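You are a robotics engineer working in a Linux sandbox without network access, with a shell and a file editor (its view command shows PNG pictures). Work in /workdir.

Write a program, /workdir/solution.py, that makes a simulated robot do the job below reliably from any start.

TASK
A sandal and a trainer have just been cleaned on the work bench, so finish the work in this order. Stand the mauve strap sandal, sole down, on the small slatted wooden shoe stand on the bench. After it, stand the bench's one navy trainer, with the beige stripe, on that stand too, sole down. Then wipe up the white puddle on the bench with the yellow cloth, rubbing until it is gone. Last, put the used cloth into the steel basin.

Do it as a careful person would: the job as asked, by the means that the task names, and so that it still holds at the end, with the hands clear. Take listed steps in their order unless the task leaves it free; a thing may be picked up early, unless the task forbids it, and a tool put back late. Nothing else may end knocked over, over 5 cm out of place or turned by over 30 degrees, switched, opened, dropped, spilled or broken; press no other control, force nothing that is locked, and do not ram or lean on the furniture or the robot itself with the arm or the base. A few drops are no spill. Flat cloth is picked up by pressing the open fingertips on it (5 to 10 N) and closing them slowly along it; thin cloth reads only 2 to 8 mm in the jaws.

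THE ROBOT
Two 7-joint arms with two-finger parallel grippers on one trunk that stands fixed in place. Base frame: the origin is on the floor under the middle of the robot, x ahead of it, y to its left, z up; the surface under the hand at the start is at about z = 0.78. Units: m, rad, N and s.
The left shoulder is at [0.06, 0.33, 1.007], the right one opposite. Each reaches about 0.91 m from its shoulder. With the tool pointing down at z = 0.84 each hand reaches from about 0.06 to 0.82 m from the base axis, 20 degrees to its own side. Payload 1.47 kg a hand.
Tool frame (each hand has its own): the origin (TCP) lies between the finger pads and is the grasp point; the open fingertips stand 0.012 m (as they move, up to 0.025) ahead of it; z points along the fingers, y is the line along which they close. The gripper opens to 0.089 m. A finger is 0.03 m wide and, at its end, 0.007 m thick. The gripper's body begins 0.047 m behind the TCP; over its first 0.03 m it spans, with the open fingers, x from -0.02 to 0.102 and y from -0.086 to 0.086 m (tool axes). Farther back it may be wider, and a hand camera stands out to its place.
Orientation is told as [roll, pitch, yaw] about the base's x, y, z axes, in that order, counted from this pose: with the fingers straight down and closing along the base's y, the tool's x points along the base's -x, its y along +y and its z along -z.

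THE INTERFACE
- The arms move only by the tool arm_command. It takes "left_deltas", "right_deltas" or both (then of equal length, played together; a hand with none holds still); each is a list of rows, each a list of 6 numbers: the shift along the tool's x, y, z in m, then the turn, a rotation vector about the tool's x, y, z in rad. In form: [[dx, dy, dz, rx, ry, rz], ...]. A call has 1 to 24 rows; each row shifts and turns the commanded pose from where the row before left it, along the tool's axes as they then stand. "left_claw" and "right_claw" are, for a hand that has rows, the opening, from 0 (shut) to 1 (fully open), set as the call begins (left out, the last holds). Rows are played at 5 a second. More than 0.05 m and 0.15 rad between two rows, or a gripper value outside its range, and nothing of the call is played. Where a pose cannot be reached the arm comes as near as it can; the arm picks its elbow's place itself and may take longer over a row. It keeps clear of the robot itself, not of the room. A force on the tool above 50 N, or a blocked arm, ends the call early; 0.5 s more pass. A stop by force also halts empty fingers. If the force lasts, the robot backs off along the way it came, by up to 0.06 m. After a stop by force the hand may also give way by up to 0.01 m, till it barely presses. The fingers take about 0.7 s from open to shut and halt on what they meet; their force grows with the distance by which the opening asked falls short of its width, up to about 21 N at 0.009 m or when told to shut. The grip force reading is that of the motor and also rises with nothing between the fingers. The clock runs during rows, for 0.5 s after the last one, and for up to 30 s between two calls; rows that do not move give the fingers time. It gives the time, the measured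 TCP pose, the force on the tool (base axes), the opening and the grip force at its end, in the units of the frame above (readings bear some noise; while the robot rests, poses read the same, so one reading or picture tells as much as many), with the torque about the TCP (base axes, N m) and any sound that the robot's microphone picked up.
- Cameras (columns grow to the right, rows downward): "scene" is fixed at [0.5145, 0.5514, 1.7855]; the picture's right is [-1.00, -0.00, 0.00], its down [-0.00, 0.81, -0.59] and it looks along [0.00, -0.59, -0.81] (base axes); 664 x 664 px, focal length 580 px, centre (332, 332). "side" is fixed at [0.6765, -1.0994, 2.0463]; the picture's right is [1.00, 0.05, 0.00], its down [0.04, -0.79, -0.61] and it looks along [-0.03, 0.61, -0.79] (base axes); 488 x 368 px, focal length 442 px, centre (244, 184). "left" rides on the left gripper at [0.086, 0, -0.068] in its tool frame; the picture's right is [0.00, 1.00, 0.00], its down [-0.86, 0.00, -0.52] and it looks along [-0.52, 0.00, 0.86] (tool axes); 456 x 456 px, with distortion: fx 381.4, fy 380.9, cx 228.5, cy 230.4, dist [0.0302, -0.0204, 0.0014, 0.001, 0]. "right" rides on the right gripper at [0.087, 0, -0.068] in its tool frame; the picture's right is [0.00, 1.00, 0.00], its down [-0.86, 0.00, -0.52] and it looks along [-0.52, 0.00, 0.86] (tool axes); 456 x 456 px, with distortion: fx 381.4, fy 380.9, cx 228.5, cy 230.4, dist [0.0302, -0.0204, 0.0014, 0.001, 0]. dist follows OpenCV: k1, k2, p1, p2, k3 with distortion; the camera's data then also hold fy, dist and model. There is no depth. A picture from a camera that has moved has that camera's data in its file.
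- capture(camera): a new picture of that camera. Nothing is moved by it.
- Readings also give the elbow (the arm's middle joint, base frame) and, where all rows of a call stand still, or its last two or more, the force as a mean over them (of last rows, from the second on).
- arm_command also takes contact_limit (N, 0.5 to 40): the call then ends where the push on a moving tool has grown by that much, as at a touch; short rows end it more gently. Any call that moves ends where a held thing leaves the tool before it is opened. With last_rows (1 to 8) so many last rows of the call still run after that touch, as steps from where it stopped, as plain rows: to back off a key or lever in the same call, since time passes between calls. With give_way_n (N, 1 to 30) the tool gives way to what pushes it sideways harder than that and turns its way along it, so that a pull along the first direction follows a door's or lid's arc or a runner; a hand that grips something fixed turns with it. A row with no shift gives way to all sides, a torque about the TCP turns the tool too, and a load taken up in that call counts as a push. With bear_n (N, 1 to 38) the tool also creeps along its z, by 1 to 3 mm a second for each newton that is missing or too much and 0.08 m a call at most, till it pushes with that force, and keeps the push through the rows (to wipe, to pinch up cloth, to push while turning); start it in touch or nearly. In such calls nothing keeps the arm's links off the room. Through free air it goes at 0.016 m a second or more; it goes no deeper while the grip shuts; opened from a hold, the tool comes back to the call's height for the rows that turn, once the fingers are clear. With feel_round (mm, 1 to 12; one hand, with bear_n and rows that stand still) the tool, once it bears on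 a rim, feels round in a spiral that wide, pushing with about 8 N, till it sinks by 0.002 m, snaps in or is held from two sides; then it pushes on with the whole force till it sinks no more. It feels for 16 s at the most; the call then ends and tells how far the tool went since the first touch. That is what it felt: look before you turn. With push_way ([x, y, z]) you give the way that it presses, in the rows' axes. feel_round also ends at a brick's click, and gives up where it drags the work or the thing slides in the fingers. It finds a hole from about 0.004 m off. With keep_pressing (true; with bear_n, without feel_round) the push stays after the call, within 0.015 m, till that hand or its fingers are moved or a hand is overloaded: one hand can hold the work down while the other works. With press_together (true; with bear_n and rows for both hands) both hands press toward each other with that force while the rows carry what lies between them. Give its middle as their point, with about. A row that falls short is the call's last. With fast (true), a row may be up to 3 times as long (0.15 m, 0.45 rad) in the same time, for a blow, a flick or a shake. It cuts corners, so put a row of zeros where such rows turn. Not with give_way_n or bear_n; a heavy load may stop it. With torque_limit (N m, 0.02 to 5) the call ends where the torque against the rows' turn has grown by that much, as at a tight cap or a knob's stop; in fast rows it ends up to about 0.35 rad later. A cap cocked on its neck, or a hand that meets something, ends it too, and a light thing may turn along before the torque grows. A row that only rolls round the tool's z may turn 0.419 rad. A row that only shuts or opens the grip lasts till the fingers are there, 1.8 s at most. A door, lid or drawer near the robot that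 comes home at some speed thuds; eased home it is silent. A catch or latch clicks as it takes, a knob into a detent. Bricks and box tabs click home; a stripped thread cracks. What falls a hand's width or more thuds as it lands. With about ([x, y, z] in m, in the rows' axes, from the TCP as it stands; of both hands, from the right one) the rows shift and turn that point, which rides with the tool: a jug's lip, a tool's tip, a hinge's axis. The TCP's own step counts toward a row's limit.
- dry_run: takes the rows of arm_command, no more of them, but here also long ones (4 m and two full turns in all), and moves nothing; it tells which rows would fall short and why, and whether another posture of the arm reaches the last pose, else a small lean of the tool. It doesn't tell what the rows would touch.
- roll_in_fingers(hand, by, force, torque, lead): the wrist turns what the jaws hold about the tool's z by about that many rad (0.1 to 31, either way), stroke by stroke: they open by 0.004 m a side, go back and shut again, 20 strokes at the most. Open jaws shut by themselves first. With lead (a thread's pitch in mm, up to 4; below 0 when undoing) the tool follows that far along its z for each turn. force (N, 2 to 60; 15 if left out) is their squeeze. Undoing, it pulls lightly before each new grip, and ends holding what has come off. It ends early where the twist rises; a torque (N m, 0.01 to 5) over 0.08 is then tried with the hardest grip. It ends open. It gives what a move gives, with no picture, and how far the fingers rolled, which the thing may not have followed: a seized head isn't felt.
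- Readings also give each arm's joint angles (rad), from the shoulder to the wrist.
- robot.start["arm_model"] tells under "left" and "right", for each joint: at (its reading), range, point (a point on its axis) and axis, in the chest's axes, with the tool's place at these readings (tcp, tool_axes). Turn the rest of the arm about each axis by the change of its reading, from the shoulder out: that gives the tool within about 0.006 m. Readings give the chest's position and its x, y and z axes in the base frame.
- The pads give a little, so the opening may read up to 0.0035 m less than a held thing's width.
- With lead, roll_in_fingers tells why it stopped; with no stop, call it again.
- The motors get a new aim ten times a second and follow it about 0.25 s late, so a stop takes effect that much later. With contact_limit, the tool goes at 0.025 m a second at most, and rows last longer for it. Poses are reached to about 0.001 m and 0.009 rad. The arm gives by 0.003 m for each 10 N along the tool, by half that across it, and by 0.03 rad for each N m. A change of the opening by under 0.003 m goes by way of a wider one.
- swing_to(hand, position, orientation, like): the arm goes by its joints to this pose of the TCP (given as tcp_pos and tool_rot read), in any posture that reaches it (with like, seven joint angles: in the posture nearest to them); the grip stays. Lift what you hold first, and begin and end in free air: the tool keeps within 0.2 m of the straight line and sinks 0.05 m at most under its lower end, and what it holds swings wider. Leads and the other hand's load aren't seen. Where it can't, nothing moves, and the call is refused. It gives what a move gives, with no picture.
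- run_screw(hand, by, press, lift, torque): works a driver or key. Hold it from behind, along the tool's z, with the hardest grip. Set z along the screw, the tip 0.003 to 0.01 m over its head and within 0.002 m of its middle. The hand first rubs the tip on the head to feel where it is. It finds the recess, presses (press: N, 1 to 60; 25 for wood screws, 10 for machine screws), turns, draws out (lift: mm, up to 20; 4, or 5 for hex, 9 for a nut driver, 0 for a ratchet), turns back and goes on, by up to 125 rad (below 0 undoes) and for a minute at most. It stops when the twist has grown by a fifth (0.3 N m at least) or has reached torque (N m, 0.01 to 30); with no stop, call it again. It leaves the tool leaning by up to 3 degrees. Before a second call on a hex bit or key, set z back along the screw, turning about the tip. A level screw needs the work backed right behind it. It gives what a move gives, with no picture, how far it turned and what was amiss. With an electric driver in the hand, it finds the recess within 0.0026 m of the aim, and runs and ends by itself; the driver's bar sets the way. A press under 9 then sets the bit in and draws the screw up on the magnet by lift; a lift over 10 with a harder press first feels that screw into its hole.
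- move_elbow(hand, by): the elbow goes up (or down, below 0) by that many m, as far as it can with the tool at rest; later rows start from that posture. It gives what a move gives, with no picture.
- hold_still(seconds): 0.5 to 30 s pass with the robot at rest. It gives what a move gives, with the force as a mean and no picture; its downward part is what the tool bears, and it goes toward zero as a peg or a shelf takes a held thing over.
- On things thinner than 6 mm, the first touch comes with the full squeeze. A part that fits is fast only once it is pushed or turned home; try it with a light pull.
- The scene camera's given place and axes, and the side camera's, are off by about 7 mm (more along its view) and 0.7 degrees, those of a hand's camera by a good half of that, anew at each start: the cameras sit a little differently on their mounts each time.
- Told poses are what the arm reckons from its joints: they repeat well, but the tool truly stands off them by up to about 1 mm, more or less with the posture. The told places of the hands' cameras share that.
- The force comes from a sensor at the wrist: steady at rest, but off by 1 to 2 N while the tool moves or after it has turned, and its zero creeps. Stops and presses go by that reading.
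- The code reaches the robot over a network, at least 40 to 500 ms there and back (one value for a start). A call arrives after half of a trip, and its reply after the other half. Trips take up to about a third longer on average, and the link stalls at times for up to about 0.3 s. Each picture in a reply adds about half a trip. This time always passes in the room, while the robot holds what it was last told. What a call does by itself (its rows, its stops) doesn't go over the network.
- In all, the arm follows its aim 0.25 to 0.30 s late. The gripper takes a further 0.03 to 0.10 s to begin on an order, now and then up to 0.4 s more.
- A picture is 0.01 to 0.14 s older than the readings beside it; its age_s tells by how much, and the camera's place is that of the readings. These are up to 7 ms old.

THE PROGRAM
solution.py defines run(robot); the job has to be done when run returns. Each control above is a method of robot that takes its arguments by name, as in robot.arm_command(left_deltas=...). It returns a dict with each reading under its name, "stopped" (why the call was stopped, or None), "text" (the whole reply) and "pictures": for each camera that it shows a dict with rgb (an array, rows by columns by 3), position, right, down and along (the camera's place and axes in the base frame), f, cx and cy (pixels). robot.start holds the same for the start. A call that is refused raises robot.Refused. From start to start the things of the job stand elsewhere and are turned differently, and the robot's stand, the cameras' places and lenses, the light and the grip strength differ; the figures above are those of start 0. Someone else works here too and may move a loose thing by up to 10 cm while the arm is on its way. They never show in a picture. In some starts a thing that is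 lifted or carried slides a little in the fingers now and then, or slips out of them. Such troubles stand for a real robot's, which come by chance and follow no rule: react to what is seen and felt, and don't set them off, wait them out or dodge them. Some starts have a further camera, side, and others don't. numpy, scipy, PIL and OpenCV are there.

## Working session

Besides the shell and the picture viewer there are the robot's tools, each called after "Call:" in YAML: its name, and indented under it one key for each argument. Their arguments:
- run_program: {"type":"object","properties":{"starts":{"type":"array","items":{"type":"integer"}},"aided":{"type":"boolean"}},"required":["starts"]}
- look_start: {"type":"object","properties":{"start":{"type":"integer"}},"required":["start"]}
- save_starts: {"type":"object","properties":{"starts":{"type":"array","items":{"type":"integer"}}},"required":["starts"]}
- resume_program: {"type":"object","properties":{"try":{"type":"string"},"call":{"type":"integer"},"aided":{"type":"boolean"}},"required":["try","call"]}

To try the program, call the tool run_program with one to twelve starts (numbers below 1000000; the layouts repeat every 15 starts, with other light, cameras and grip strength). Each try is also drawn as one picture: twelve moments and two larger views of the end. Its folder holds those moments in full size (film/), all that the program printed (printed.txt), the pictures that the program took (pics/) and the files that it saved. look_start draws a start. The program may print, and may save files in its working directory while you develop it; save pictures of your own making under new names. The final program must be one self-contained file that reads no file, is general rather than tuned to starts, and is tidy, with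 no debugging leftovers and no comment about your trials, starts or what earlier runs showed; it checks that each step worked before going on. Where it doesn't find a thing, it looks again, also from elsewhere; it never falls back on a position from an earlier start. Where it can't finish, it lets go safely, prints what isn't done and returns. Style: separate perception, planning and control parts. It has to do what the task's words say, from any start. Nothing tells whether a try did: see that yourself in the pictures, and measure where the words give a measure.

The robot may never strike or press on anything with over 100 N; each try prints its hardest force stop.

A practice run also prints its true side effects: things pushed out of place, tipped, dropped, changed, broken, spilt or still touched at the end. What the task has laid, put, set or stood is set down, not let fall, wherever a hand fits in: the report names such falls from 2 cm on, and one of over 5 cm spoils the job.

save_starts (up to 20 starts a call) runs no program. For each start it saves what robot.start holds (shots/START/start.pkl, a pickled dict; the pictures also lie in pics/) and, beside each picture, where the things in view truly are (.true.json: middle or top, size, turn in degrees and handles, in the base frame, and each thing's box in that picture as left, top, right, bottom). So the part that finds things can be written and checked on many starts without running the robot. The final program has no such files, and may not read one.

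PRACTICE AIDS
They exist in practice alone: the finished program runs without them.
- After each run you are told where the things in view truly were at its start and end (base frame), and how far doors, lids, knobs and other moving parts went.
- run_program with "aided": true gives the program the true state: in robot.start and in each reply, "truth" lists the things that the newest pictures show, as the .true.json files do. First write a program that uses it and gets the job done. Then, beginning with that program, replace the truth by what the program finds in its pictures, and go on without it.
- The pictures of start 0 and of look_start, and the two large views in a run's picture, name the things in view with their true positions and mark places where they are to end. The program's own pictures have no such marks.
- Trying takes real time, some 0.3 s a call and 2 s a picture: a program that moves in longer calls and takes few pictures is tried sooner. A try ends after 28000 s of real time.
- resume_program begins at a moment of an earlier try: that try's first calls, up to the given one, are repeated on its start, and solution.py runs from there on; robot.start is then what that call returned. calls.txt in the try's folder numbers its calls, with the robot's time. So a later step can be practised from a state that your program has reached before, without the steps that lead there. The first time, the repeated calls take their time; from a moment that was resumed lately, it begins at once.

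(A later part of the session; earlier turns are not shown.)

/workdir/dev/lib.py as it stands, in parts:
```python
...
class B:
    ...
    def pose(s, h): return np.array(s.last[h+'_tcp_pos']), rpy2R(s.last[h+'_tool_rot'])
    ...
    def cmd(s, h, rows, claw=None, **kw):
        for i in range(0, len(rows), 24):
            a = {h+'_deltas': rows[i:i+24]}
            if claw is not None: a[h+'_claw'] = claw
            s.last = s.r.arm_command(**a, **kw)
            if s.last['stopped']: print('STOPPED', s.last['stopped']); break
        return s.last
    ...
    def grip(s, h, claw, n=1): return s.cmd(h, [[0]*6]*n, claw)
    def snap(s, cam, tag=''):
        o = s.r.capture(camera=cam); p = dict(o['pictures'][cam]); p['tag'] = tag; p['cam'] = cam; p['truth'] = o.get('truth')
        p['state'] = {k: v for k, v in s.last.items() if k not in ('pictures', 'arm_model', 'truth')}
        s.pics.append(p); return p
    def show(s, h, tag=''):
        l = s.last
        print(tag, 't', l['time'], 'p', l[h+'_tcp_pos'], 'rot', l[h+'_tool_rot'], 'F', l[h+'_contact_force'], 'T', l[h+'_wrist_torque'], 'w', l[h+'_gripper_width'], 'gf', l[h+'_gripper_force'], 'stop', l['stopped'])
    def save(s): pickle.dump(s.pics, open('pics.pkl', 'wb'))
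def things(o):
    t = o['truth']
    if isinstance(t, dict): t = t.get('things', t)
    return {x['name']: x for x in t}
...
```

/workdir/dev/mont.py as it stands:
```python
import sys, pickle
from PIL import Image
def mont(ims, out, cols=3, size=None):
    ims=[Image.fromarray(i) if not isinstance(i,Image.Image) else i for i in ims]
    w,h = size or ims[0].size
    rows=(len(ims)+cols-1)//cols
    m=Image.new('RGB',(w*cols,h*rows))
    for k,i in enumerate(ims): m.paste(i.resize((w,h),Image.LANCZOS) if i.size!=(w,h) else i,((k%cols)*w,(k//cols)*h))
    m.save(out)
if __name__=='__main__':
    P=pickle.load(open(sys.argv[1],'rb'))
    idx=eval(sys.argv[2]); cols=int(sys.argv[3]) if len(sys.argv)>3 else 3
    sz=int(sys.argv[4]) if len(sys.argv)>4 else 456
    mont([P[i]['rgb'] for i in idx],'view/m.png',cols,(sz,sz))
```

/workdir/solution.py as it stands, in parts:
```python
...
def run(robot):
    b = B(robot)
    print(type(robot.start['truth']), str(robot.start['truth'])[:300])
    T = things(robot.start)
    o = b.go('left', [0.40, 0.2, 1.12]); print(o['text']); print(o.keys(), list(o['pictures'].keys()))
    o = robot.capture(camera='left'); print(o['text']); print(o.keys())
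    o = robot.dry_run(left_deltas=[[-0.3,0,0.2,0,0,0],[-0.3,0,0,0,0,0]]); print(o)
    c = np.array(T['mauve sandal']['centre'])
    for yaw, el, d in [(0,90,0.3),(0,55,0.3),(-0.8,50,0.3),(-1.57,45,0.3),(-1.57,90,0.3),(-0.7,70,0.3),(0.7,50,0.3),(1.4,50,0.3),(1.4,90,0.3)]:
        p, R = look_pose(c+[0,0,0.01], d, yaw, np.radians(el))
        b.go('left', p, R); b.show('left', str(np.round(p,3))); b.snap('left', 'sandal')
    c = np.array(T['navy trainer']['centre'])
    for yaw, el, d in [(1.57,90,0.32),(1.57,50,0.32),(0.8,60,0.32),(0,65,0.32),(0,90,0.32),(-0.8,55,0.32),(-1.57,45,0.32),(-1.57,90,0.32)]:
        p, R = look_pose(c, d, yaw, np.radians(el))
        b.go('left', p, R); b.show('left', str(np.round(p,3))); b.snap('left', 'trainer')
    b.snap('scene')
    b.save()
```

View /workdir/view/m.png

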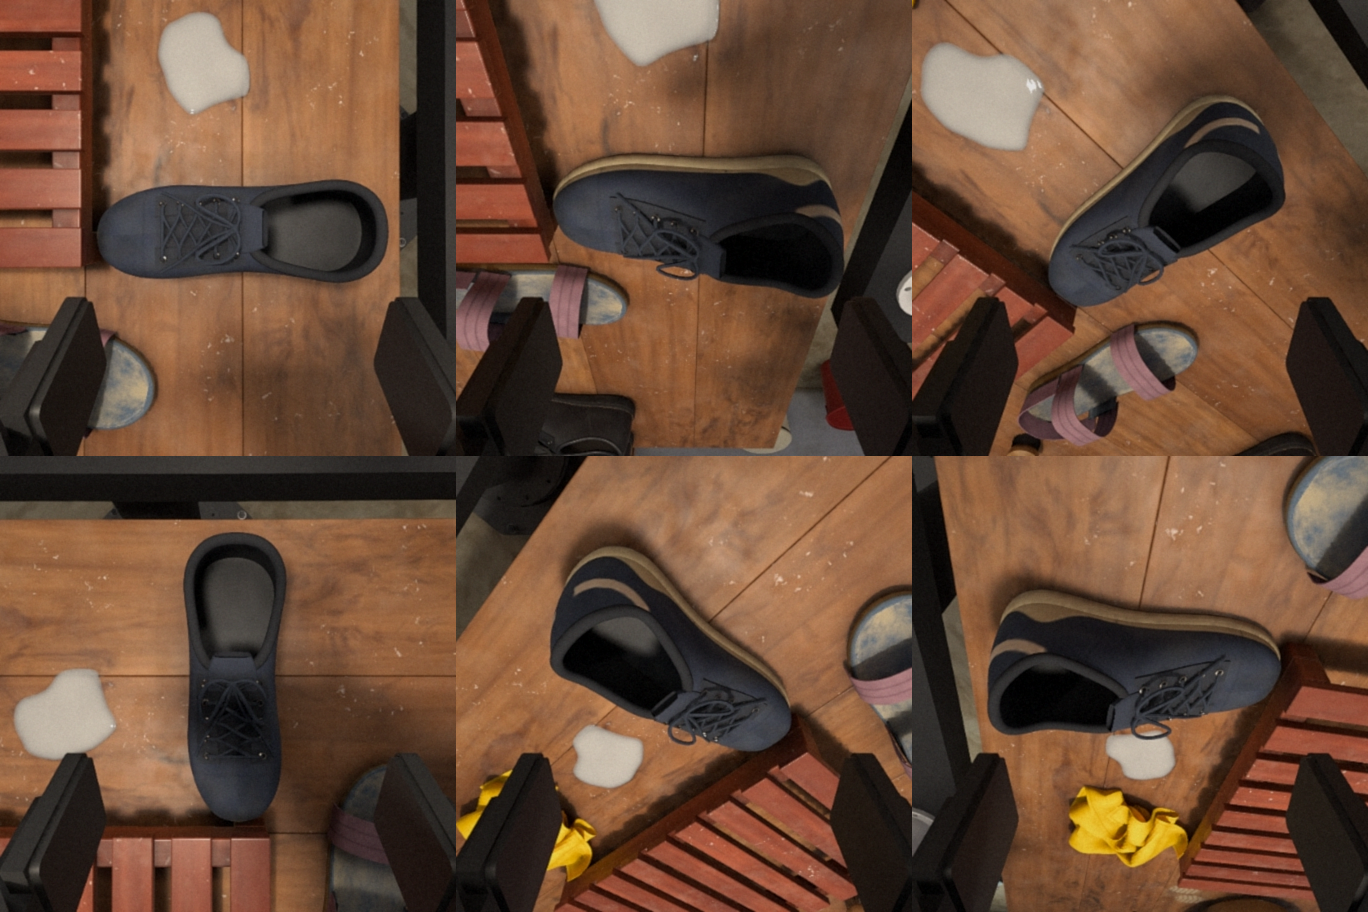

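```bash
cd /workdir; cat > dev/geo.py <<'EOF'
import numpy as np, cv2
def project(p, X):
    X=np.asarray(X,float); d=X-np.asarray(p['position'])
    z=d@np.asarray(p['along']); x=d@np.asarray(p['right'])/z; y=d@np.asarray(p['down'])/z
    if 'dist' in p:
        k1,k2,p1,p2,k3=p['dist']; r2=np.minimum(x*x+y*y,1.5); g=1+k1*r2+k2*r2**2+k3*r2**3
        x,y=x*g+2*p1*x*y+p2*(r2+2*x*x), y*g+p1*(r2+2*y*y)+2*p2*x*y
    return np.stack([p['f']*x+p['cx'], p.get('fy',p['f'])*y+p['cy']],-1)
def plane(p, o, u, v, ur, vr, res):
    a=np.arange(ur[0],ur[1],res); b=np.arange(vr[1],vr[0],-res)
    A,Bv=np.meshgrid(a,b); X=np.asarray(o)+A[...,None]*np.asarray(u)+Bv[...,None]*np.asarray(v)
    uv=project(p,X).astype(np.float32)
    im=cv2.remap(p['rgb'],uv[...,0],uv[...,1],cv2.INTER_CUBIC)
    return im
def grid(im, ur, vr, res, step=0.02):
    im=im.copy(); ov=im.copy()
    for a in np.arange(np.ceil(ur[0]/step),np.floor(ur[1]/step)+1)*step:
        x=int(round((a-ur[0])/res)); cv2.line(ov,(x,0),(x,im.shape[0]),(0,255,0) if abs(a)>1e-6 else (255,0,0),1); cv2.putText(im,f'{a*1000:.0f}',(x+1,10),0,0.33,(255,255,255),1); cv2.putText(ov,f'{a*1000:.0f}',(x+1,10),0,0.33,(255,255,255),1)
    for b in np.arange(np.ceil(vr[0]/step),np.floor(vr[1]/step)+1)*step:
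        y=int(round((vr[1]-b)/res)); cv2.line(ov,(0,y),(im.shape[1],y),(0,255,0) if abs(b)>1e-6 else (255,0,0),1); cv2.putText(im,f'{b*1000:.0f}',(1,y-1),0,0.33,(255,255,255),1); cv2.putText(ov,f'{b*1000:.0f}',(1,y-1),0,0.33,(255,255,255),1)
    return cv2.addWeighted(im,0.7,ov,0.3,0)
EOF
cat > dev/a1.py <<'EOF'
import pickle,sys; sys.path.insert(0,'dev')
from geo import *; from mont import mont
P=pickle.load(open('runs/002_start0/pics.pkl','rb'))
o=np.array([0.4,0.16,0.78]); ex=np.array([1,0,0.]); ey=np.array([0,1,0.]); ez=np.array([0,0,1.])
g=lambda im:(255*(im/255.)**0.6).astype(np.uint8)
ur=(-0.16,0.16); res=0.0005; ims=[]
for i,oo,v,vr in [(10,o,ez,(-0.04,0.14)),(15,o,ez,(-0.04,0.14)),(10,o-0.035*ey,ez,(-0.04,0.14)),(15,o+0.035*ey,ez,(-0.04,0.14)),(9,o+0.09*ez,ey,(-0.09,0.09)),(13,o+0.09*ez,ey,(-0.09,0.09)),(9,o+0.03*ez,ey,(-0.09,0.09)),(16,o+0.03*ez,ey,(-0.09,0.09))]:
    ims.append(grid(g(plane(P[i],oo,ex,v,ur,vr,res)),ur,vr,res))
mont(ims,'view/m.png',2)
EOF
python3 dev/a1.py
```

```text
(no output)
```

View /workdir/view/m.png

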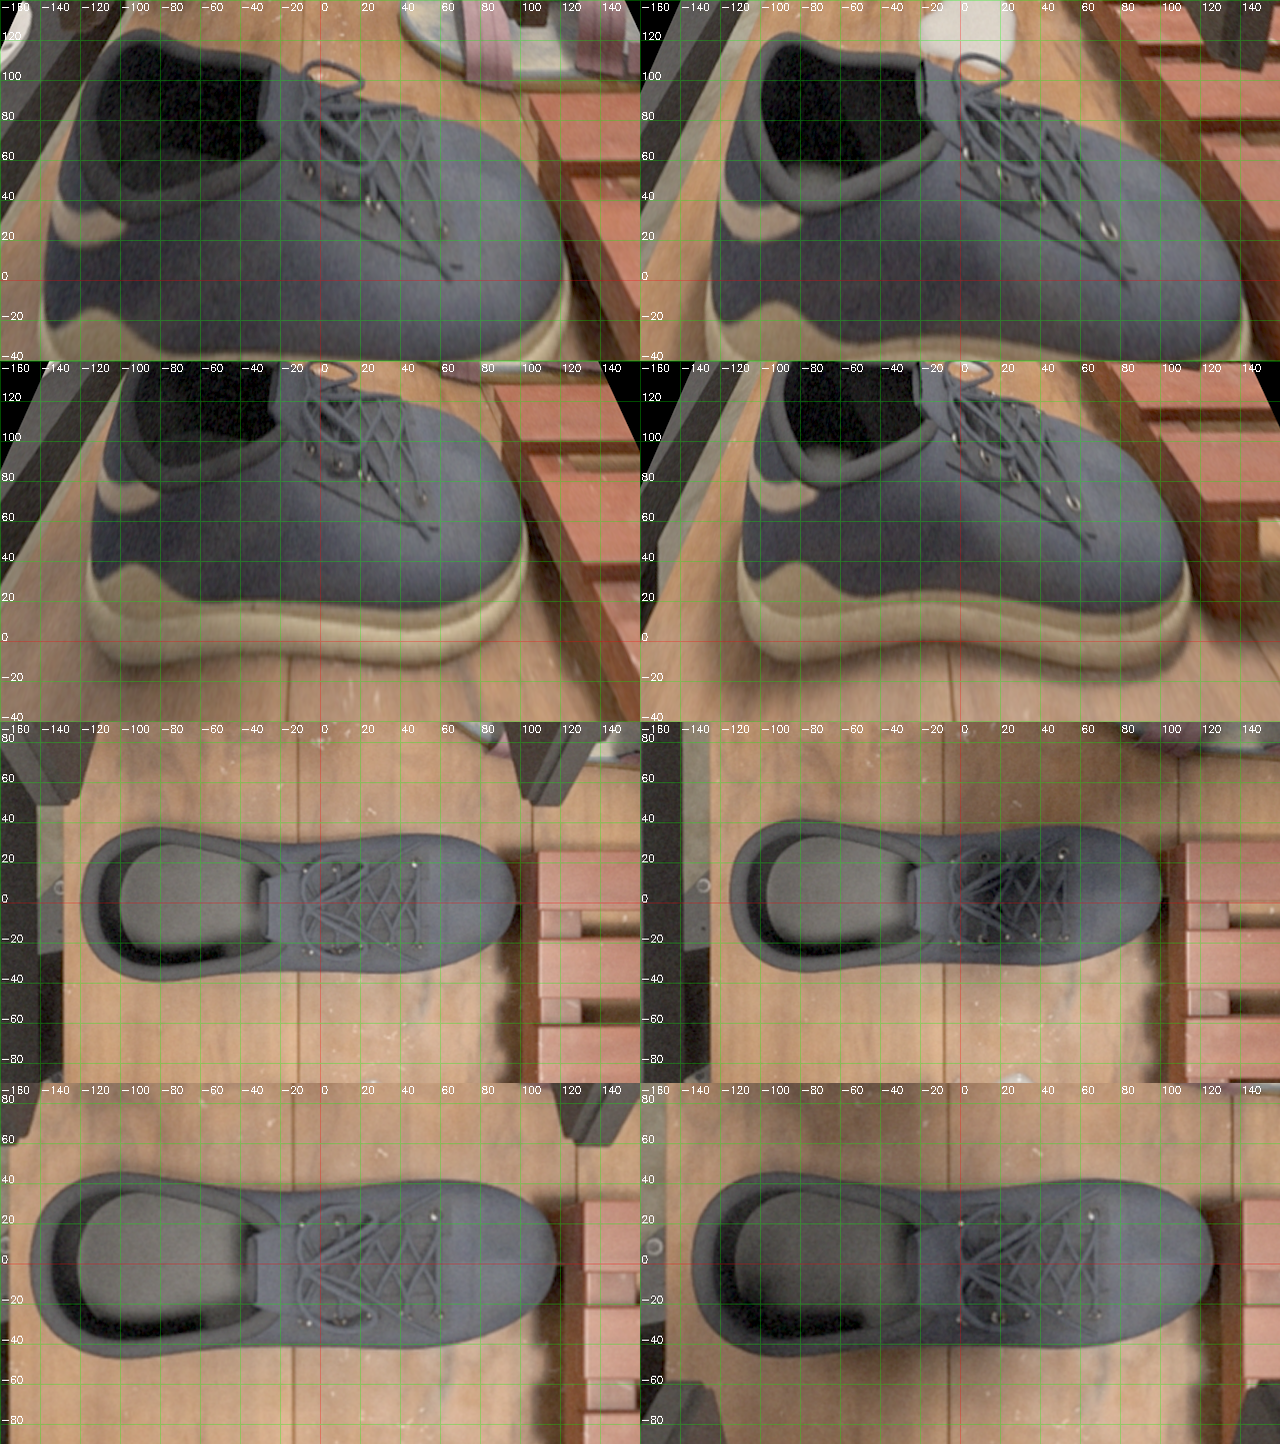

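```bash
cd /workdir; cat >> dev/lib.py <<'EOF'
SH = {'left': np.array([0.06, 0.33, 1.007]), 'right': np.array([0.06, -0.33, 1.007])}
def Rz(a): return Rot.from_rotvec([0, 0, a]).as_matrix()
def wrap(a): return (a + np.pi) % (2*np.pi) - np.pi
def orient(head, lean=0., lean_dir=None):
    """tool x points along heading `head`; fingers lean toward lean_dir"""
    d = head if lean_dir is None else lean_dir
    return Rot.from_rotvec(lean*np.array([np.sin(d), -np.cos(d), 0])).as_matrix() @ Rz(head) @ np.diag([1., -1, -1])
def split(R):
    z = R[:, 2]; ax = np.cross([0, 0, -1.], z); s = np.linalg.norm(ax)
    sw = ax/s*np.arctan2(s, -z[2]) if s > 1e-9 else np.zeros(3)
    x = Rot.from_rotvec(-sw).as_matrix() @ R[:, 0]
    return sw, np.arctan2(x[1], x[0])
def azim(h, p): return np.arctan2(p[1]-SH[h][1], p[0]-SH[h][0])
def mv(b, h, p, R=None, claw=None, step=0.04, turn=0.13, **kw):
    p0, Ra = b.pose(h); p = np.array(p, float); R = Ra if R is None else R
    s0, h0 = split(Ra); s1, h1 = split(R)
    a0, a1 = azim(h, p0), azim(h, p)
    h0 = a0 + wrap(h0-a0); h1 = a1 + wrap(h1-a1)
    n = int(max(1, np.ceil(np.linalg.norm(p-p0)/step), np.ceil((abs(h1-h0)+np.linalg.norm(s1-s0))/turn)))
    rows = []; Rp = Ra
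    for i in range(1, n+1):
        t = i/n; Rn = Rot.from_rotvec(s0+(s1-s0)*t).as_matrix() @ orient(h0+(h1-h0)*t)
        rows.append([float(v) for v in np.r_[Rp.T @ (p-p0)/n, Rot.from_matrix(Rp.T @ Rn).as_rotvec()]]); Rp = Rn
    o = b.cmd(h, rows, claw, **kw)
    for k in o:
        if 'reach' in k or 'short' in k: print('!!', k, o[k])
    return o
def obj(o, name):
    t = things(o)[name]; c = np.array(t['centre']); return np.array([c[0], c[1], t['foot_top_z'][0]]), np.radians(t['yaw']+90)
def rep(o, *names):
    T = things(o)
    for n in names:
        if n in T: t = T[n]; print('    ', n, t.get('centre'), t.get('yaw'), 'tilt', t.get('tilt'), t.get('foot_top_z', t.get('top_z')), t.get('lies_open', ''))
EOF
cat > dev/e2.py <<'EOF'
def run(robot):
    b = B(robot); h = 'left'
    mv(b, 'right', [0.3, -0.45, 1.15])
    for name, dh, z, claw in [('arch', 0, 0.068, 1.0), ('edge', np.pi/2, 0.078, 0.7), ('arch low', 0, 0.055, 1.0)]:
        o = robot.capture(camera='scene')
        c, hd = obj(o, 'mauve sandal')
        g = c + Rz(hd) @ [-0.022, 0.002, z]
        head = hd + dh
        if abs(wrap(head - azim(h, g))) > np.pi/2 + 0.1: head += np.pi
        R = orient(head)
        print('==', name)
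        mv(b, h, g + [0, 0, 0.1], R, claw); b.show(h); print(b.last['left_joint angles'])
        mv(b, h, g, R, step=0.02); b.show(h, 'down')
        b.grip(h, 0.0); b.show(h, 'shut'); b.snap('left', name)
        rep(b.last, 'mauve sandal')
        mv(b, h, g + [0, 0, 0.1], R, step=0.015); b.show(h, 'lift'); rep(b.last, 'mauve sandal')
        b.last = robot.hold_still(seconds=1.0); b.show(h, 'still'); rep(b.last, 'mauve sandal', 'sandal instep strap')
        b.snap('left', name); b.snap('scene', name)
        mv(b, h, g + [-0.05, 0.1, 0.1], orient(head+0.8)); b.show(h, 'swing'); rep(b.last, 'mauve sandal')
        mv(b, h, g + [0, 0, 0.1], R); b.show(h, 'swing'); rep(b.last, 'mauve sandal')
        mv(b, h, g + [0, 0, 0.03], R, step=0.02); rep(b.last, 'mauve sandal')
        mv(b, h, g + [0, 0, -0.02], R, step=0.01, contact_limit=1.5); b.show(h, 'set'); rep(b.last, 'mauve sandal')
        b.grip(h, claw); rep(b.last, 'mauve sandal')
        mv(b, h, g + [0, 0, 0.12], R); rep(b.last, 'mauve sandal', 'sandal instep strap')
    b.snap('scene')
    b.save()
EOF
cat dev/lib.py dev/e2.py > solution.py
```

```text
(no output)
```

Call:
run_program:
  starts: [0]
  aided: true

```text
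start 0: the program ran to its end; ended at 77 s after 49 calls; force stops 0; side effects: none; picture: runs/003_start0/film.png
truly, at the start (base frame, m): mauve sandal middle [0.595, 0.291, 0.798], turned 78.0 degrees; slatted shoe stand top [0.657, -0.025, 0.846], turned -90.0 degrees; navy trainer middle [0.4, 0.16, 0.836], turned -90.0 degrees; yellow cloth middle [0.425, -0.175, 0.796], its own corners [[0.345, -0.16, 0.781], [0.419, -0.229, 0.78], [0.522, -0.212, 0.815], [0.399, -0.127, 0.802]], 21% lying open; steel basin middle [0.74, -0.509, 0.819], turned -119.0 degrees; sandal toe strap middle [0.541, 0.302, 0.814], its own corners [[0.547, 0.252, 0.786], [0.567, 0.346, 0.786], [0.535, 0.352, 0.786], [0.516, 0.259, 0.786]], 70% lying open; sandal instep strap middle [0.615, 0.279, 0.843], its own corners [[0.623, 0.244, 0.804], [0.638, 0.319, 0.804], [0.609, 0.326, 0.804], [0.593, 0.251, 0.804]], 51% lying open
truly, at the end (base frame, m): mauve sandal middle [0.596, 0.302, 0.798], turned 93.0 degrees; slatted shoe stand top [0.657, -0.025, 0.846], turned -90.0 degrees; navy trainer middle [0.4, 0.16, 0.836], turned -90.0 degrees; yellow cloth middle [0.425, -0.175, 0.796], its own corners [[0.345, -0.16, 0.781], [0.419, -0.229, 0.78], [0.522, -0.212, 0.815], [0.399, -0.127, 0.802]], 21% lying open; steel basin middle [0.74, -0.509, 0.819], turned -119.0 degrees; sandal instep strap middle [0.618, 0.306, 0.81], its own corners [[0.634, 0.263, 0.804], [0.63, 0.34, 0.804], [0.6, 0.338, 0.804], [0.604, 0.262, 0.804]], 47% lying open; sandal heel strap middle [0.679, 0.305, 0.818], its own corners [[0.638, 0.263, 0.807], [0.634, 0.34, 0.807], [0.634, 0.34, 0.829], [0.638, 0.263, 0.829]], 26% lying open; sandal toe strap middle [0.54, 0.31, 0.801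], its own corners [[0.559, 0.252, 0.786], [0.554, 0.347, 0.786], [0.522, 0.345, 0.786], [0.527, 0.25, 0.786]], 79% lying open; round polish brush middle [0.795, 0.315, 0.811], turned -90.0 degrees; black polish lid middle [0.805, 0.42, 0.799], turned -90.0 degrees; sponge middle [0.87, 0.16, 0.796]; slatted shoe stand middle [0.657, -0.025, 0.813], turned -90.0 degrees; black school shoe middle [0.611, 0.587, 0.822], turned -89.0 degrees; plastic bath mug middle [0.942, 0.351, 0.838], turned -100.0 degrees; crumb of dried mud middle [0.515, -0.57, 0.786], turned -50.0 degrees; black school shoe middle [0.622, 0.701, 0.823], turned -87.0 degrees
.798] 78.0 tilt 0 [0.78, 0.816] 
     sandal instep strap [0.618, 0.285, 0.832] None tilt None 0.865 0.44
== arch low
 t 60.9 p [0.6166, 0.283, 0.9344] rot [-0.007, -0.005, 2.929] F [0.4, 0.3, 0.2] T [-0.05, 0.03, 0.0] w 0.0883 gf 0.0 stop None
[0.396, 0.342, -0.358, 1.717, 0.124, 1.108, -0.211]
down t 62.6 p [0.6164, 0.2836, 0.8348] rot [0.002, -0.002, 2.932] F [0.0, 0.2, -0.4] T [-0.02, -0.02, 0.0] w 0.0883 gf 0.1 stop None
shut t 64.1 p [0.6158, 0.2832, 0.8361] rot [0.003, 0.004, 2.933] F [-0.1, 0.2, 2.5] T [0.11, -0.03, -0.03] w 0.0704 gf 20.9 stop None
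     mauve sandal [0.594, 0.29, 0.798] 77.0 tilt 0 [0.78, 0.816] 
lift t 66.2 p [0.6159, 0.2835, 0.9335] rot [0.002, -0.007, 2.934] F [-0.1, 0.1, -1.9] T [-0.02, -0.02, -0.01] w 0.0701 gf 20.2 stop None
     mauve sandal [0.594, 0.29, 0.895] 78.0 tilt 0 [0.877, 0.914] 
still t 67.8 p [0.6164, 0.2836, 0.934] rot [0.002, -0.005, 2.934] F [0.1, 0.1, -1.8] T [-0.03, -0.02, -0.01] w 0.0701 gf 20.2 stop None
     mauve sandal [0.595, 0.29, 0.896] 78.0 tilt 0 [0.877, 0.914] 
     sandal instep strap [0.619, 0.291, 0.915] None tilt None 0.933 0.47
STOPPED stopped in row 3 (left hand): the held thing left the tool; the commanded pose is now the measured one
swing t 69.1 p [0.6082, 0.3034, 0.9361] rot [0.002, 0.004, 3.079] F [-0.3, 1.0, -0.1] T [-0.12, -0.06, 0.0] w 0.0 gf 17.1 stop stopped in row 3 (left hand): the held thing left the tool; the commanded pose is now the measured one
     mauve sandal [0.588, 0.289, 0.798] 84.0 tilt 0 [0.78, 0.816] 
swing t 70.1 p [0.6163, 0.2817, 0.9349] rot [0.0, 0.0, 2.927] F [0.1, 0.3, 0.2] T [-0.04, -0.01, 0.0] w 0.0 gf 16.8 stop None
     mauve sandal [0.588, 0.289, 0.798] 84.0 tilt 0 [0.78, 0.816] 
     mauve sandal [0.588, 0.289, 0.798] 84.0 tilt 0 [0.78, 0.816] 
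STOPPED stopped in row 5 (left hand): the force on the tool changed by as much as was asked; the commanded pose now lies on the row's line, as far along as the tool got
set t 74.1 p [0.6165, 0.2825, 0.8292] rot [0.0, 0.0, 2.927] F [0.0, -0.4, 1.2] T [0.02, 0.02, 0.01] w 0.0 gf 17.0 stop stopped in row 5 (left hand): the force on the tool changed by as much as was asked; the commanded pose now lies on the row's line, as far along as the tool got
     mauve sandal [0.588, 0.289, 0.798] 84.0 tilt 0 [0.78, 0.816] 
     mauve sandal [0.595, 0.301, 0.798] 93.0 tilt 0 [0.78, 0.816] 
     mauve sandal [0.596, 0.302, 0.798] 93.0 tilt 0 [0.78, 0.816] 
     sandal instep strap [0.618, 0.306, 0.81] None tilt None 0.819 0.47
```

```bash
cd /workdir; cut -c1-200 runs/003_start0/printed.txt | head -56; python3 dev/mont.py runs/003_start0/pics.pkl "[0,1,2,3,4,5,6,8,9]" 3
```

```text
== arch
 t 16.9 p [0.6167, 0.2851, 0.9485] rot [-0.002, -0.004, 2.936] F [0.9, 0.4, 0.3] T [-0.05, 0.05, -0.02] w 0.0887 gf 0.1 stop None
[0.41, 0.332, -0.382, 1.693, 0.131, 1.143, -0.215]
down t 18.7 p [0.6162, 0.2835, 0.8481] rot [0.003, 0.003, 2.924] F [0.4, 0.3, -0.1] T [-0.04, 0.0, -0.03] w 0.0887 gf 0.0 stop None
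shut t 24.3 p [0.616, 0.2832, 0.8478] rot [0.005, 0.003, 2.924] F [0.6, 0.0, 0.1] T [-0.1, 0.02, -0.03] w 0.0047 gf 5.9 stop None
     mauve sandal [0.595, 0.291, 0.798] 78.0 tilt 0 [0.78, 0.816] 
lift t 26.4 p [0.6163, 0.2847, 0.9485] rot [-0.005, 0.004, 2.932] F [0.4, 0.5, -1.6] T [-0.08, -0.01, -0.03] w 0.004 gf 4.8 stop None
     mauve sandal [0.6, 0.29, 0.889] 78.0 tilt 13 [0.843, 0.935] 
still t 28.0 p [0.6162, 0.2845, 0.9482] rot [-0.005, 0.004, 2.932] F [0.5, 0.6, -1.6] T [-0.1, 0.0, -0.03] w 0.004 gf 4.6 stop None
     mauve sandal [0.6, 0.29, 0.889] 78.0 tilt 14 [0.841, 0.936] 
     sandal instep strap [0.617, 0.286, 0.927] None tilt None 0.963 0.48
swing t 30.3 p [0.5655, 0.3848, 0.9481] rot [0.002, -0.005, -2.55] F [0.4, 0.5, -1.6] T [-0.08, -0.02, -0.03] w 0.004 gf 4.3 stop None
     mauve sandal [0.551, 0.377, 0.888] 125.0 tilt 14 [0.84, 0.937] 
swing t 32.3 p [0.6169, 0.2843, 0.9476] rot [-0.004, 0.0, 2.936] F [0.5, 0.7, -1.6] T [-0.1, -0.01, -0.04] w 0.004 gf 4.7 stop None
     mauve sandal [0.602, 0.291, 0.888] 77.0 tilt 14 [0.839, 0.936] 
     mauve sandal [0.6, 0.29, 0.819] 77.0 tilt 13 [0.773, 0.864] 
STOPPED stopped in row 5 (left hand): the force on the tool changed by as much as was asked; the commanded pose now lies on the row's line, as far along as the tool got
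set t 35.9 p [0.6158, 0.284, 0.8488] rot [-0.002, 0.0, 2.927] F [0.4, 0.5, -0.4] T [-0.03, 0.01, 0.02] w 0.0037 gf 3.5 stop stopped in row 5 (left hand): the force on the tool changed by as much as wa
     mauve sandal [0.596, 0.295, 0.798] 77.0 tilt 0 [0.78, 0.816] 
     mauve sandal [0.596, 0.295, 0.798] 77.0 tilt 0 [0.78, 0.816] 
     mauve sandal [0.596, 0.295, 0.798] 77.0 tilt 0 [0.78, 0.816] 
     sandal instep strap [0.617, 0.288, 0.824] None tilt None 0.857 0.49
== edge
 t 41.7 p [0.6162, 0.2882, 0.9572] rot [-0.002, -0.005, -1.803] F [-0.1, 0.2, -0.1] T [-0.03, -0.01, 0.02] w 0.062 gf 0.0 stop None
[0.606, 0.361, -0.627, 1.676, 0.23, 1.18, 1.26]
down t 43.3 p [0.6177, 0.2885, 0.8578] rot [0.002, -0.003, -1.796] F [-0.4, -0.1, 0.2] T [0.02, -0.04, 0.02] w 0.062 gf 0.1 stop None
shut t 44.5 p [0.6175, 0.2888, 0.858] rot [0.002, 0.0, -1.796] F [0.1, -0.1, 0.1] T [0.02, 0.04, 0.01] w 0.0059 gf 20.8 stop None
     mauve sandal [0.596, 0.295, 0.798] 77.0 tilt 0 [0.78, 0.816] 
lift t 46.6 p [0.6176, 0.2881, 0.9585] rot [0.002, 0.0, -1.796] F [0.0, 0.2, -1.6] T [-0.03, -0.01, 0.01] w 0.0059 gf 20.7 stop None
     mauve sandal [0.608, 0.286, 0.866] 85.0 tilt 14 [0.818, 0.914] 
still t 48.2 p [0.6177, 0.2878, 0.9582] rot [0.002, 0.0, -1.796] F [0.0, 0.1, -1.6] T [0.0, 0.02, 0.01] w 0.0059 gf 20.7 stop None
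     mauve sandal [0.604, 0.287, 0.866] 83.0 tilt 11 [0.824, 0.908] 
     sandal instep strap [0.619, 0.284, 0.913] None tilt None 0.954 0.36
swing t 50.4 p [0.5668, 0.3877, 0.9589] rot [0.0, 0.005, -0.997] F [-0.3, -0.1, -1.7] T [0.03, -0.01, -0.01] w 0.0053 gf 20.9 stop None
     mauve sandal [0.562, 0.376, 0.866] 130.0 tilt 15 [0.816, 0.916] 
swing t 52.4 p [0.6167, 0.2882, 0.9578] rot [-0.002, -0.002, -1.794] F [-0.2, 0.1, -1.8] T [0.0, -0.04, 0.06] w 0.0053 gf 20.5 stop None
     mauve sandal [0.605, 0.286, 0.864] 80.0 tilt 15 [0.816, 0.913] 
     mauve sandal [0.594, 0.29, 0.799] 78.0 tilt 1 [0.779, 0.819] 
STOPPED stopped in row 3 (left hand): the force on the tool changed by as much as was asked; the commanded pose now lies on the row's line, as far along as the tool got
set t 55.2 p [0.6168, 0.2883, 0.8781] rot [0.004, 0.0, -1.801] F [0.1, 0.0, 0.1] T [0.0, 0.01, 0.04] w 0.0053 gf 20.8 stop stopped in row 3 (left hand): the force on the tool changed by as much as was
     mauve sandal [0.595, 0.29, 0.798] 78.0 tilt 0 [0.78, 0.816] 
     mauve sandal [0.595, 0.29, 0.798] 78.0 tilt 0 [0.78, 0.816] 
     mauve sandal [0.595, 0.29, 0.798] 78.0 tilt 0 [0.78, 0.816] 
     sandal instep strap [0.618, 0.285, 0.832] None tilt None 0.865 0.44
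== arch low
 t 60.9 p [0.6166, 0.283, 0.9344] rot [-0.007, -0.005, 2.929] F [0.4, 0.3, 0.2] T [-0.05, 0.03, 0.0] w 0.0883 gf 0.0 stop None
[0.396, 0.342, -0.358, 1.717, 0.124, 1.108, -0.211]
down t 62.6 p [0.6164, 0.2836, 0.8348] rot [0.002, -0.002, 2.932] F [0.0, 0.2, -0.4] T [-0.02, -0.02, 0.0] w 0.0883 gf 0.1 stop None
shut t 64.1 p [0.6158, 0.2832, 0.8361] rot [0.003, 0.004, 2.933] F [-0.1, 0.2, 2.5] T [0.11, -0.03, -0.03] w 0.0704 gf 20.9 stop None
     mauve sandal [0.594, 0.29, 0.798] 77.0 tilt 0 [0.78, 0.816] 
lift t 66.2 p [0.6159, 0.2835, 0.9335] rot [0.002, -0.007, 2.934] F [-0.1, 0.1, -1.9] T [-0.02, -0.02, -0.01] w 0.0701 gf 20.2 stop None
     mauve sandal [0.594, 0.29, 0.895] 78.0 tilt 0 [0.877, 0.914] 
still t 67.8 p [0.6164, 0.2836, 0.934] rot [0.002, -0.005, 2.934] F [0.1, 0.1, -1.8] T [-0.03, -0.02, -0.01] w 0.0701 gf 20.2 stop None
     mauve sandal [0.595, 0.29, 0.896] 78.0 tilt 0 [0.877, 0.914] 
     sandal instep strap [0.619, 0.291, 0.915] None tilt None 0.933 0.47
STOPPED stopped in row 3 (left hand): the held thing left the tool; the commanded pose is now the measured one
```

View /workdir/view/m.png

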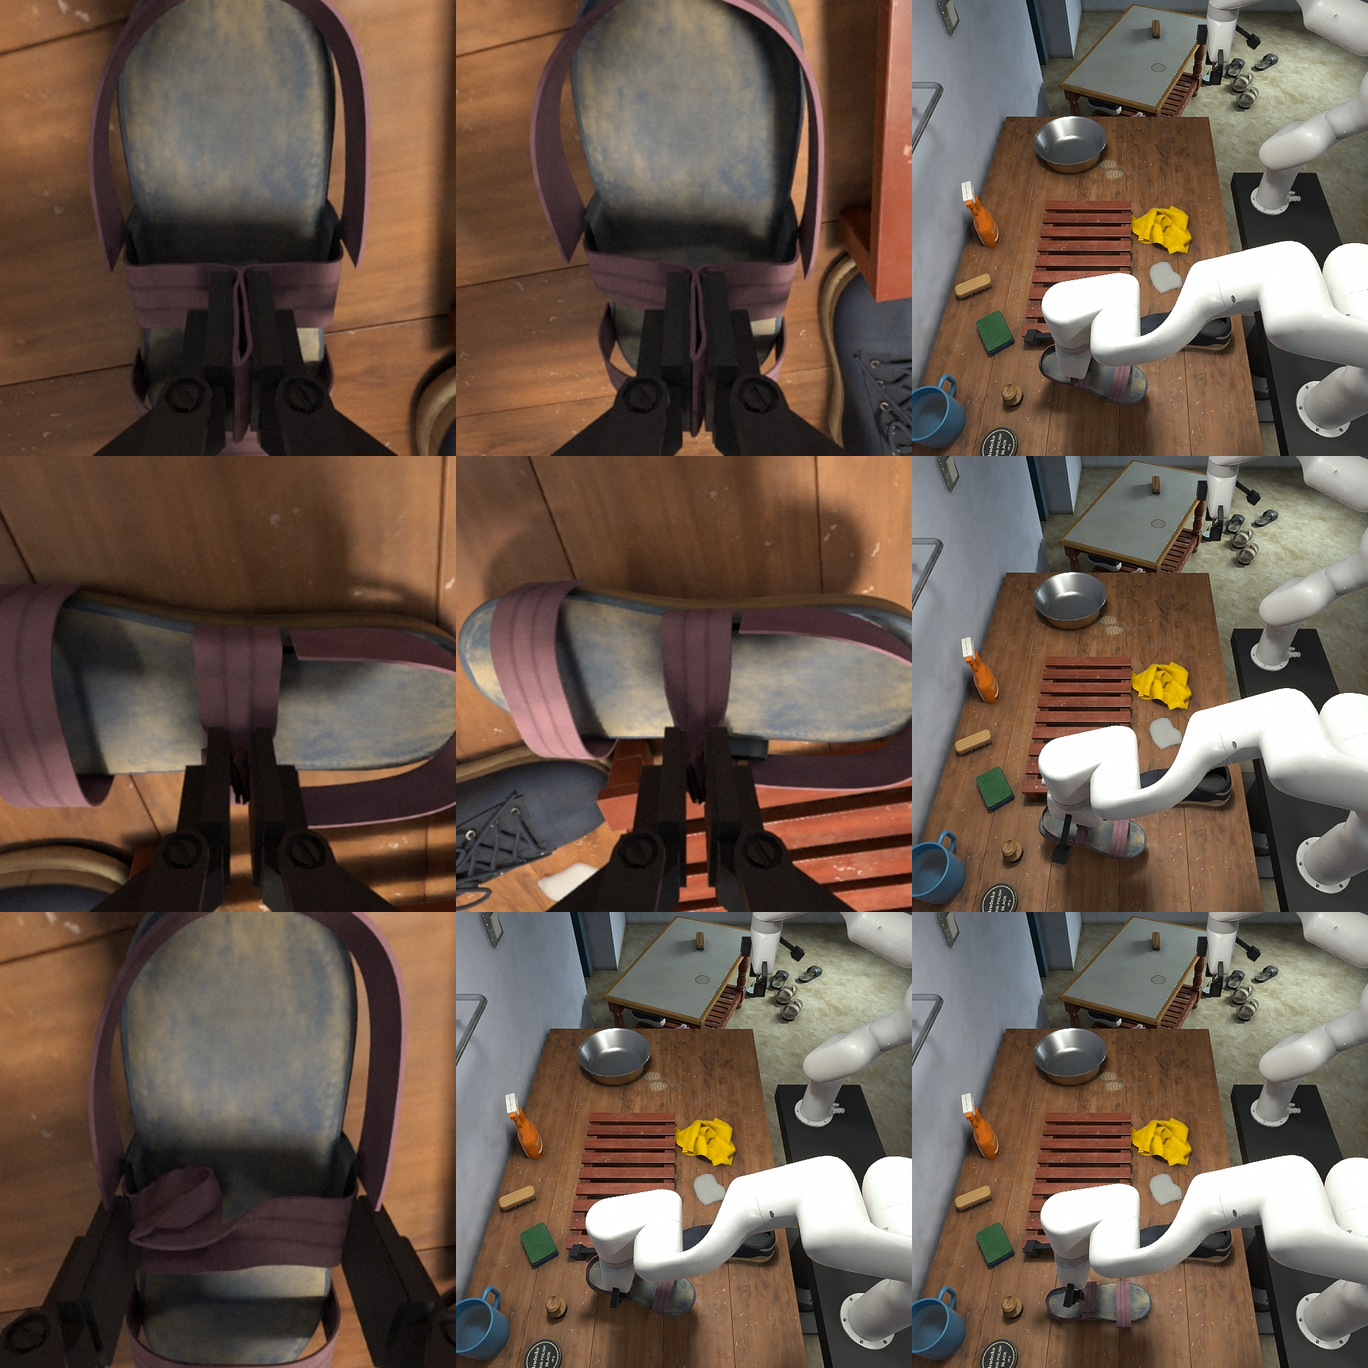

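```bash
cd /workdir; cat > dev/e3.py <<'EOF'
def run(robot):
    b = B(robot); h = 'left'; N = 'navy trainer'
    mv(b, 'right', [0.3, -0.45, 1.15])
    for name, dh, loc, claw in [('straddle', 0, [-0.04, 0, 0.068], 1.0), ('straddle fwd', 0, [-0.015, 0, 0.06], 1.0), ('wall', 0, [-0.06, 0.031, 0.068], 0.5), ('tongue', np.pi/2, [-0.02, 0, 0.07], 0.9)]:
        o = robot.capture(camera='scene')
        c, hd = obj(o, N)
        g = c + Rz(hd) @ loc
        head = hd + dh
        R = orient(head)
        print('==', name)
        mv(b, h, g + [0, 0, 0.1], R, claw)
        mv(b, h, g, R, step=0.02, contact_limit=4); b.show(h, 'down'); g = b.pose(h)[0]
        b.grip(h, 0.0); b.show(h, 'shut'); b.snap('left', name)
        rep(b.last, N)
        mv(b, h, g + [-0.015, 0, 0.015], R, step=0.01); rep(b.last, N)
        mv(b, h, g + [-0.015, 0, 0.05], R, step=0.015); b.show(h, 'lift'); rep(b.last, N)
        mv(b, h, g + [-0.06, 0.0, 0.05], orient(head+0.3)); mv(b, h, g + [-0.015, 0, 0.05], R)
        b.last = robot.hold_still(seconds=2.0); b.show(h, 'still'); rep(b.last, N)
        b.snap('side', name)
        mv(b, h, g + [-0.005, 0, 0.01], R, step=0.02); rep(b.last, N)
        mv(b, h, g + [-0.005, 0, -0.02], R, step=0.01, contact_limit=4); b.show(h, 'set'); rep(b.last, N)
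        b.grip(h, claw); rep(b.last, N)
        mv(b, h, g + [0, 0, 0.12], R); rep(b.last, N)
    mv(b, 'left', [0.3, 0.45, 1.15])
    h = 'right'; N = 'yellow cloth'
    c = np.array(things(robot.capture(camera='scene'))[N]['centre']); c[2] = 0.78
    pud = np.array([0.425, -0.015, 0.78])
    view = lambda t: mv(b, h, t + [-0.04, 0, 0.2], orient(0, 0.54))
    view((c+pud)/2); b.snap(h)
    R = orient(0)
    mv(b, h, c + [0, 0, 0.1], R, 1.0)
    mv(b, h, c + [0, 0, 0.0], R, step=0.01, contact_limit=5); b.show(h, 'down'); b.snap(h)
    b.grip(h, 0.0); b.show(h, 'shut'); b.snap(h); rep(b.last, N)
    mv(b, h, c + [0, 0, 0.14], R, step=0.02); b.show(h, 'lift'); rep(b.last, N); print(things(b.last)[N]); b.snap('side'); b.snap('scene')
    mv(b, h, pud + [0, 0, 0.14], R)
    mv(b, h, pud + [0, 0, 0.0], R, step=0.01, contact_limit=4); b.show(h, 'touch'); b.snap('side')
    for k in range(2):
        rows = []
        for d in [(0.015, 0)]*2 + [(0, 0.015)]*2 + [(-0.015, 0)]*4 + [(0, -0.015)]*4 + [(0.015, 0)]*4 + [(0, 0.015)]*2 + [(-0.015, 0)]*2:
            rows.append([d[0], d[1], 0, 0, 0, 0])
        b.cmd(h, rows, bear_n=7); b.show(h, 'wiped'); print(b.last['text'].split('chest')[0][-300:])
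        p = b.pose(h)[0]
        mv(b, h, pud + [0, 0, 0.14], R); mv(b, h, pud + [-0.05, -0.15, 0.14], R); b.snap('scene'); print(things(b.last)[N])
        mv(b, h, pud + [0, 0, 0.14], R)
        mv(b, h, pud + [0, 0, 0.0], R, step=0.01, contact_limit=4); b.show(h, 'touch')
    b.save()
EOF
cat dev/lib.py dev/e3.py > solution.py
```

```text
(no output)
```

Call:
run_program:
  starts: [0]
  aided: true

```text
start 0: the program ran to its end; ended at 155 s after 92 calls; force stops 1, the hardest at 50 N; side effects: yellow cloth is still touched; picture: runs/004_start0/film.png
truly, at the start (base frame, m): mauve sandal middle [0.595, 0.291, 0.798], turned 78.0 degrees; slatted shoe stand top [0.657, -0.025, 0.846], turned -90.0 degrees; navy trainer middle [0.4, 0.16, 0.836], turned -90.0 degrees; yellow cloth middle [0.425, -0.175, 0.796], its own corners [[0.345, -0.16, 0.781], [0.419, -0.229, 0.78], [0.522, -0.212, 0.815], [0.399, -0.127, 0.802]], 21% lying open; steel basin middle [0.74, -0.509, 0.819], turned -119.0 degrees; sandal toe strap middle [0.541, 0.302, 0.814], its own corners [[0.547, 0.252, 0.786], [0.567, 0.346, 0.786], [0.535, 0.352, 0.786], [0.516, 0.259, 0.786]], 70% lying open; sandal instep strap middle [0.615, 0.279, 0.843], its own corners [[0.623, 0.244, 0.804], [0.638, 0.319, 0.804], [0.609, 0.326, 0.804], [0.593, 0.251, 0.804]], 51% lying open
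truly, at the end (base frame, m): mauve sandal middle [0.595, 0.291, 0.798], turned 78.0 degrees; slatted shoe stand top [0.657, -0.025, 0.846], turned -90.0 degrees; navy trainer middle [0.382, 0.172, 0.836], turned -87.0 degrees; yellow cloth middle [0.419, -0.018, 0.796], its own corners [[0.41, -0.027, 0.78], [0.371, -0.104, 0.78], [0.524, -0.085, 0.79], [0.399, -0.007, 0.793]], 15% lying open; steel basin middle [0.74, -0.509, 0.819], turned -119.0 degrees; slatted shoe stand middle [0.657, -0.025, 0.813], turned -90.0 degrees; sandal toe strap middle [0.541, 0.302, 0.814], its own corners [[0.547, 0.252, 0.786], [0.567, 0.346, 0.786], [0.535, 0.352, 0.786], [0.516, 0.259, 0.786]], 70% lying open; sandal instep strap middle [0.615, 0.279, 0.843], its own corners [[0.623, 0.244, 0.804], [0.638, 0.319, 0.804], [0.609, 0.326, 0.804], [0.593, 0.251, 0.804]], 51% lying open; sandal heel strap middle [0.676, 0.271, 0.818], its own corners [[0.626, 0.244, 0.807], [0.642, 0.319, 0.807], [0.642, 0.319, 0.829], [0.626, 0.244, 0.829]], 22% lying open
asked; the commanded pose now lies on the row's line, as far along as the tool got
wiped t 130.0 p [0.4275, -0.0143, 0.8081] rot [-0.002, 0.009, 3.134] F [2.8, -0.3, 7.2] T [-0.01, -0.04, 0.0] w 0.0047 gf 14.2 stop None
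_contact_force: [2.8, -0.3, 7.2]
right_wrist_torque: [-0.01, -0.04, 0.0]
right_gripper_width: 0.0047
right_gripper_force: 14.2
right_joint angles: [0.312, 0.309, 0.405, 2.18, -0.199, 0.677, 0.86]
right_elbow: [0.1819, -0.2688, 1.2709]
right joints allow a turn about the tool's z of: [2.443, -4.538]

{'name': 'yellow cloth', 'centre': [0.375, -0.163, 0.873], 'corners': [[0.49, -0.208, 0.845], [0.38, -0.092, 0.781], [0.286, -0.148, 0.803], [0.476, -0.217, 0.847]], 'top_z': 0.941, 'own_corners': [[0.38, -0.092, 0.781], [0.379, -0.142, 0.781], [0.49, -0.208, 0.845], [0.351, -0.153, 0.897]], 'lies_open': 0.12}
STOPPED stopped in row 13 (right hand): the force on the tool changed by as much as was asked; the commanded pose now lies on the row's line, as far along as the tool got
touch t 139.7 p [0.4256, -0.0158, 0.8102] rot [-0.006, 0.0, 3.136] F [0.6, -0.1, 1.7] T [0.0, 0.01, 0.0] w 0.0047 gf 13.7 stop stopped in row 13 (right hand): the force on the tool changed by as much as was asked; the commanded pose now lies on the row's line, as far along as the tool got
wiped t 144.3 p [0.4292, -0.0151, 0.8078] rot [-0.009, 0.007, 3.135] F [2.7, 0.1, 7.1] T [0.0, 0.0, 0.0] w 0.0047 gf 13.5 stop None
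35]
right_contact_force: [2.7, 0.1, 7.1]
right_wrist_torque: [0.0, 0.0, 0.0]
right_gripper_width: 0.0047
right_gripper_force: 13.5
right_joint angles: [0.305, 0.309, 0.405, 2.182, -0.19, 0.67, 0.85]
right_elbow: [0.183, -0.27, 1.2712]
right joints allow a turn about the tool's z of: [2.443, -4.538]

{'name': 'yellow cloth', 'centre': [0.374, -0.163, 0.871], 'corners': [[0.449, -0.134, 0.906], [0.301, -0.128, 0.808], [0.285, -0.139, 0.8], [0.472, -0.207, 0.831]], 'top_z': 0.94, 'own_corners': [[0.377, -0.104, 0.781], [0.355, -0.15, 0.786], [0.478, -0.202, 0.829], [0.351, -0.153, 0.897]], 'lies_open': 0.11}
STOPPED stopped in row 13 (right hand): the force on the tool changed by as much as was asked; the commanded pose now lies on the row's line, as far along as the tool got
touch t 154.7 p [0.4259, -0.015, 0.8098] rot [0.0, 0.005, -3.138] F [0.4, 0.1, 2.0] T [-0.03, 0.04, 0.0] w 0.0047 gf 13.4 stop stopped in row 13 (right hand): the force on the tool changed by as much as was asked; the commanded pose now lies on the row's line, as far along as the tool got
```

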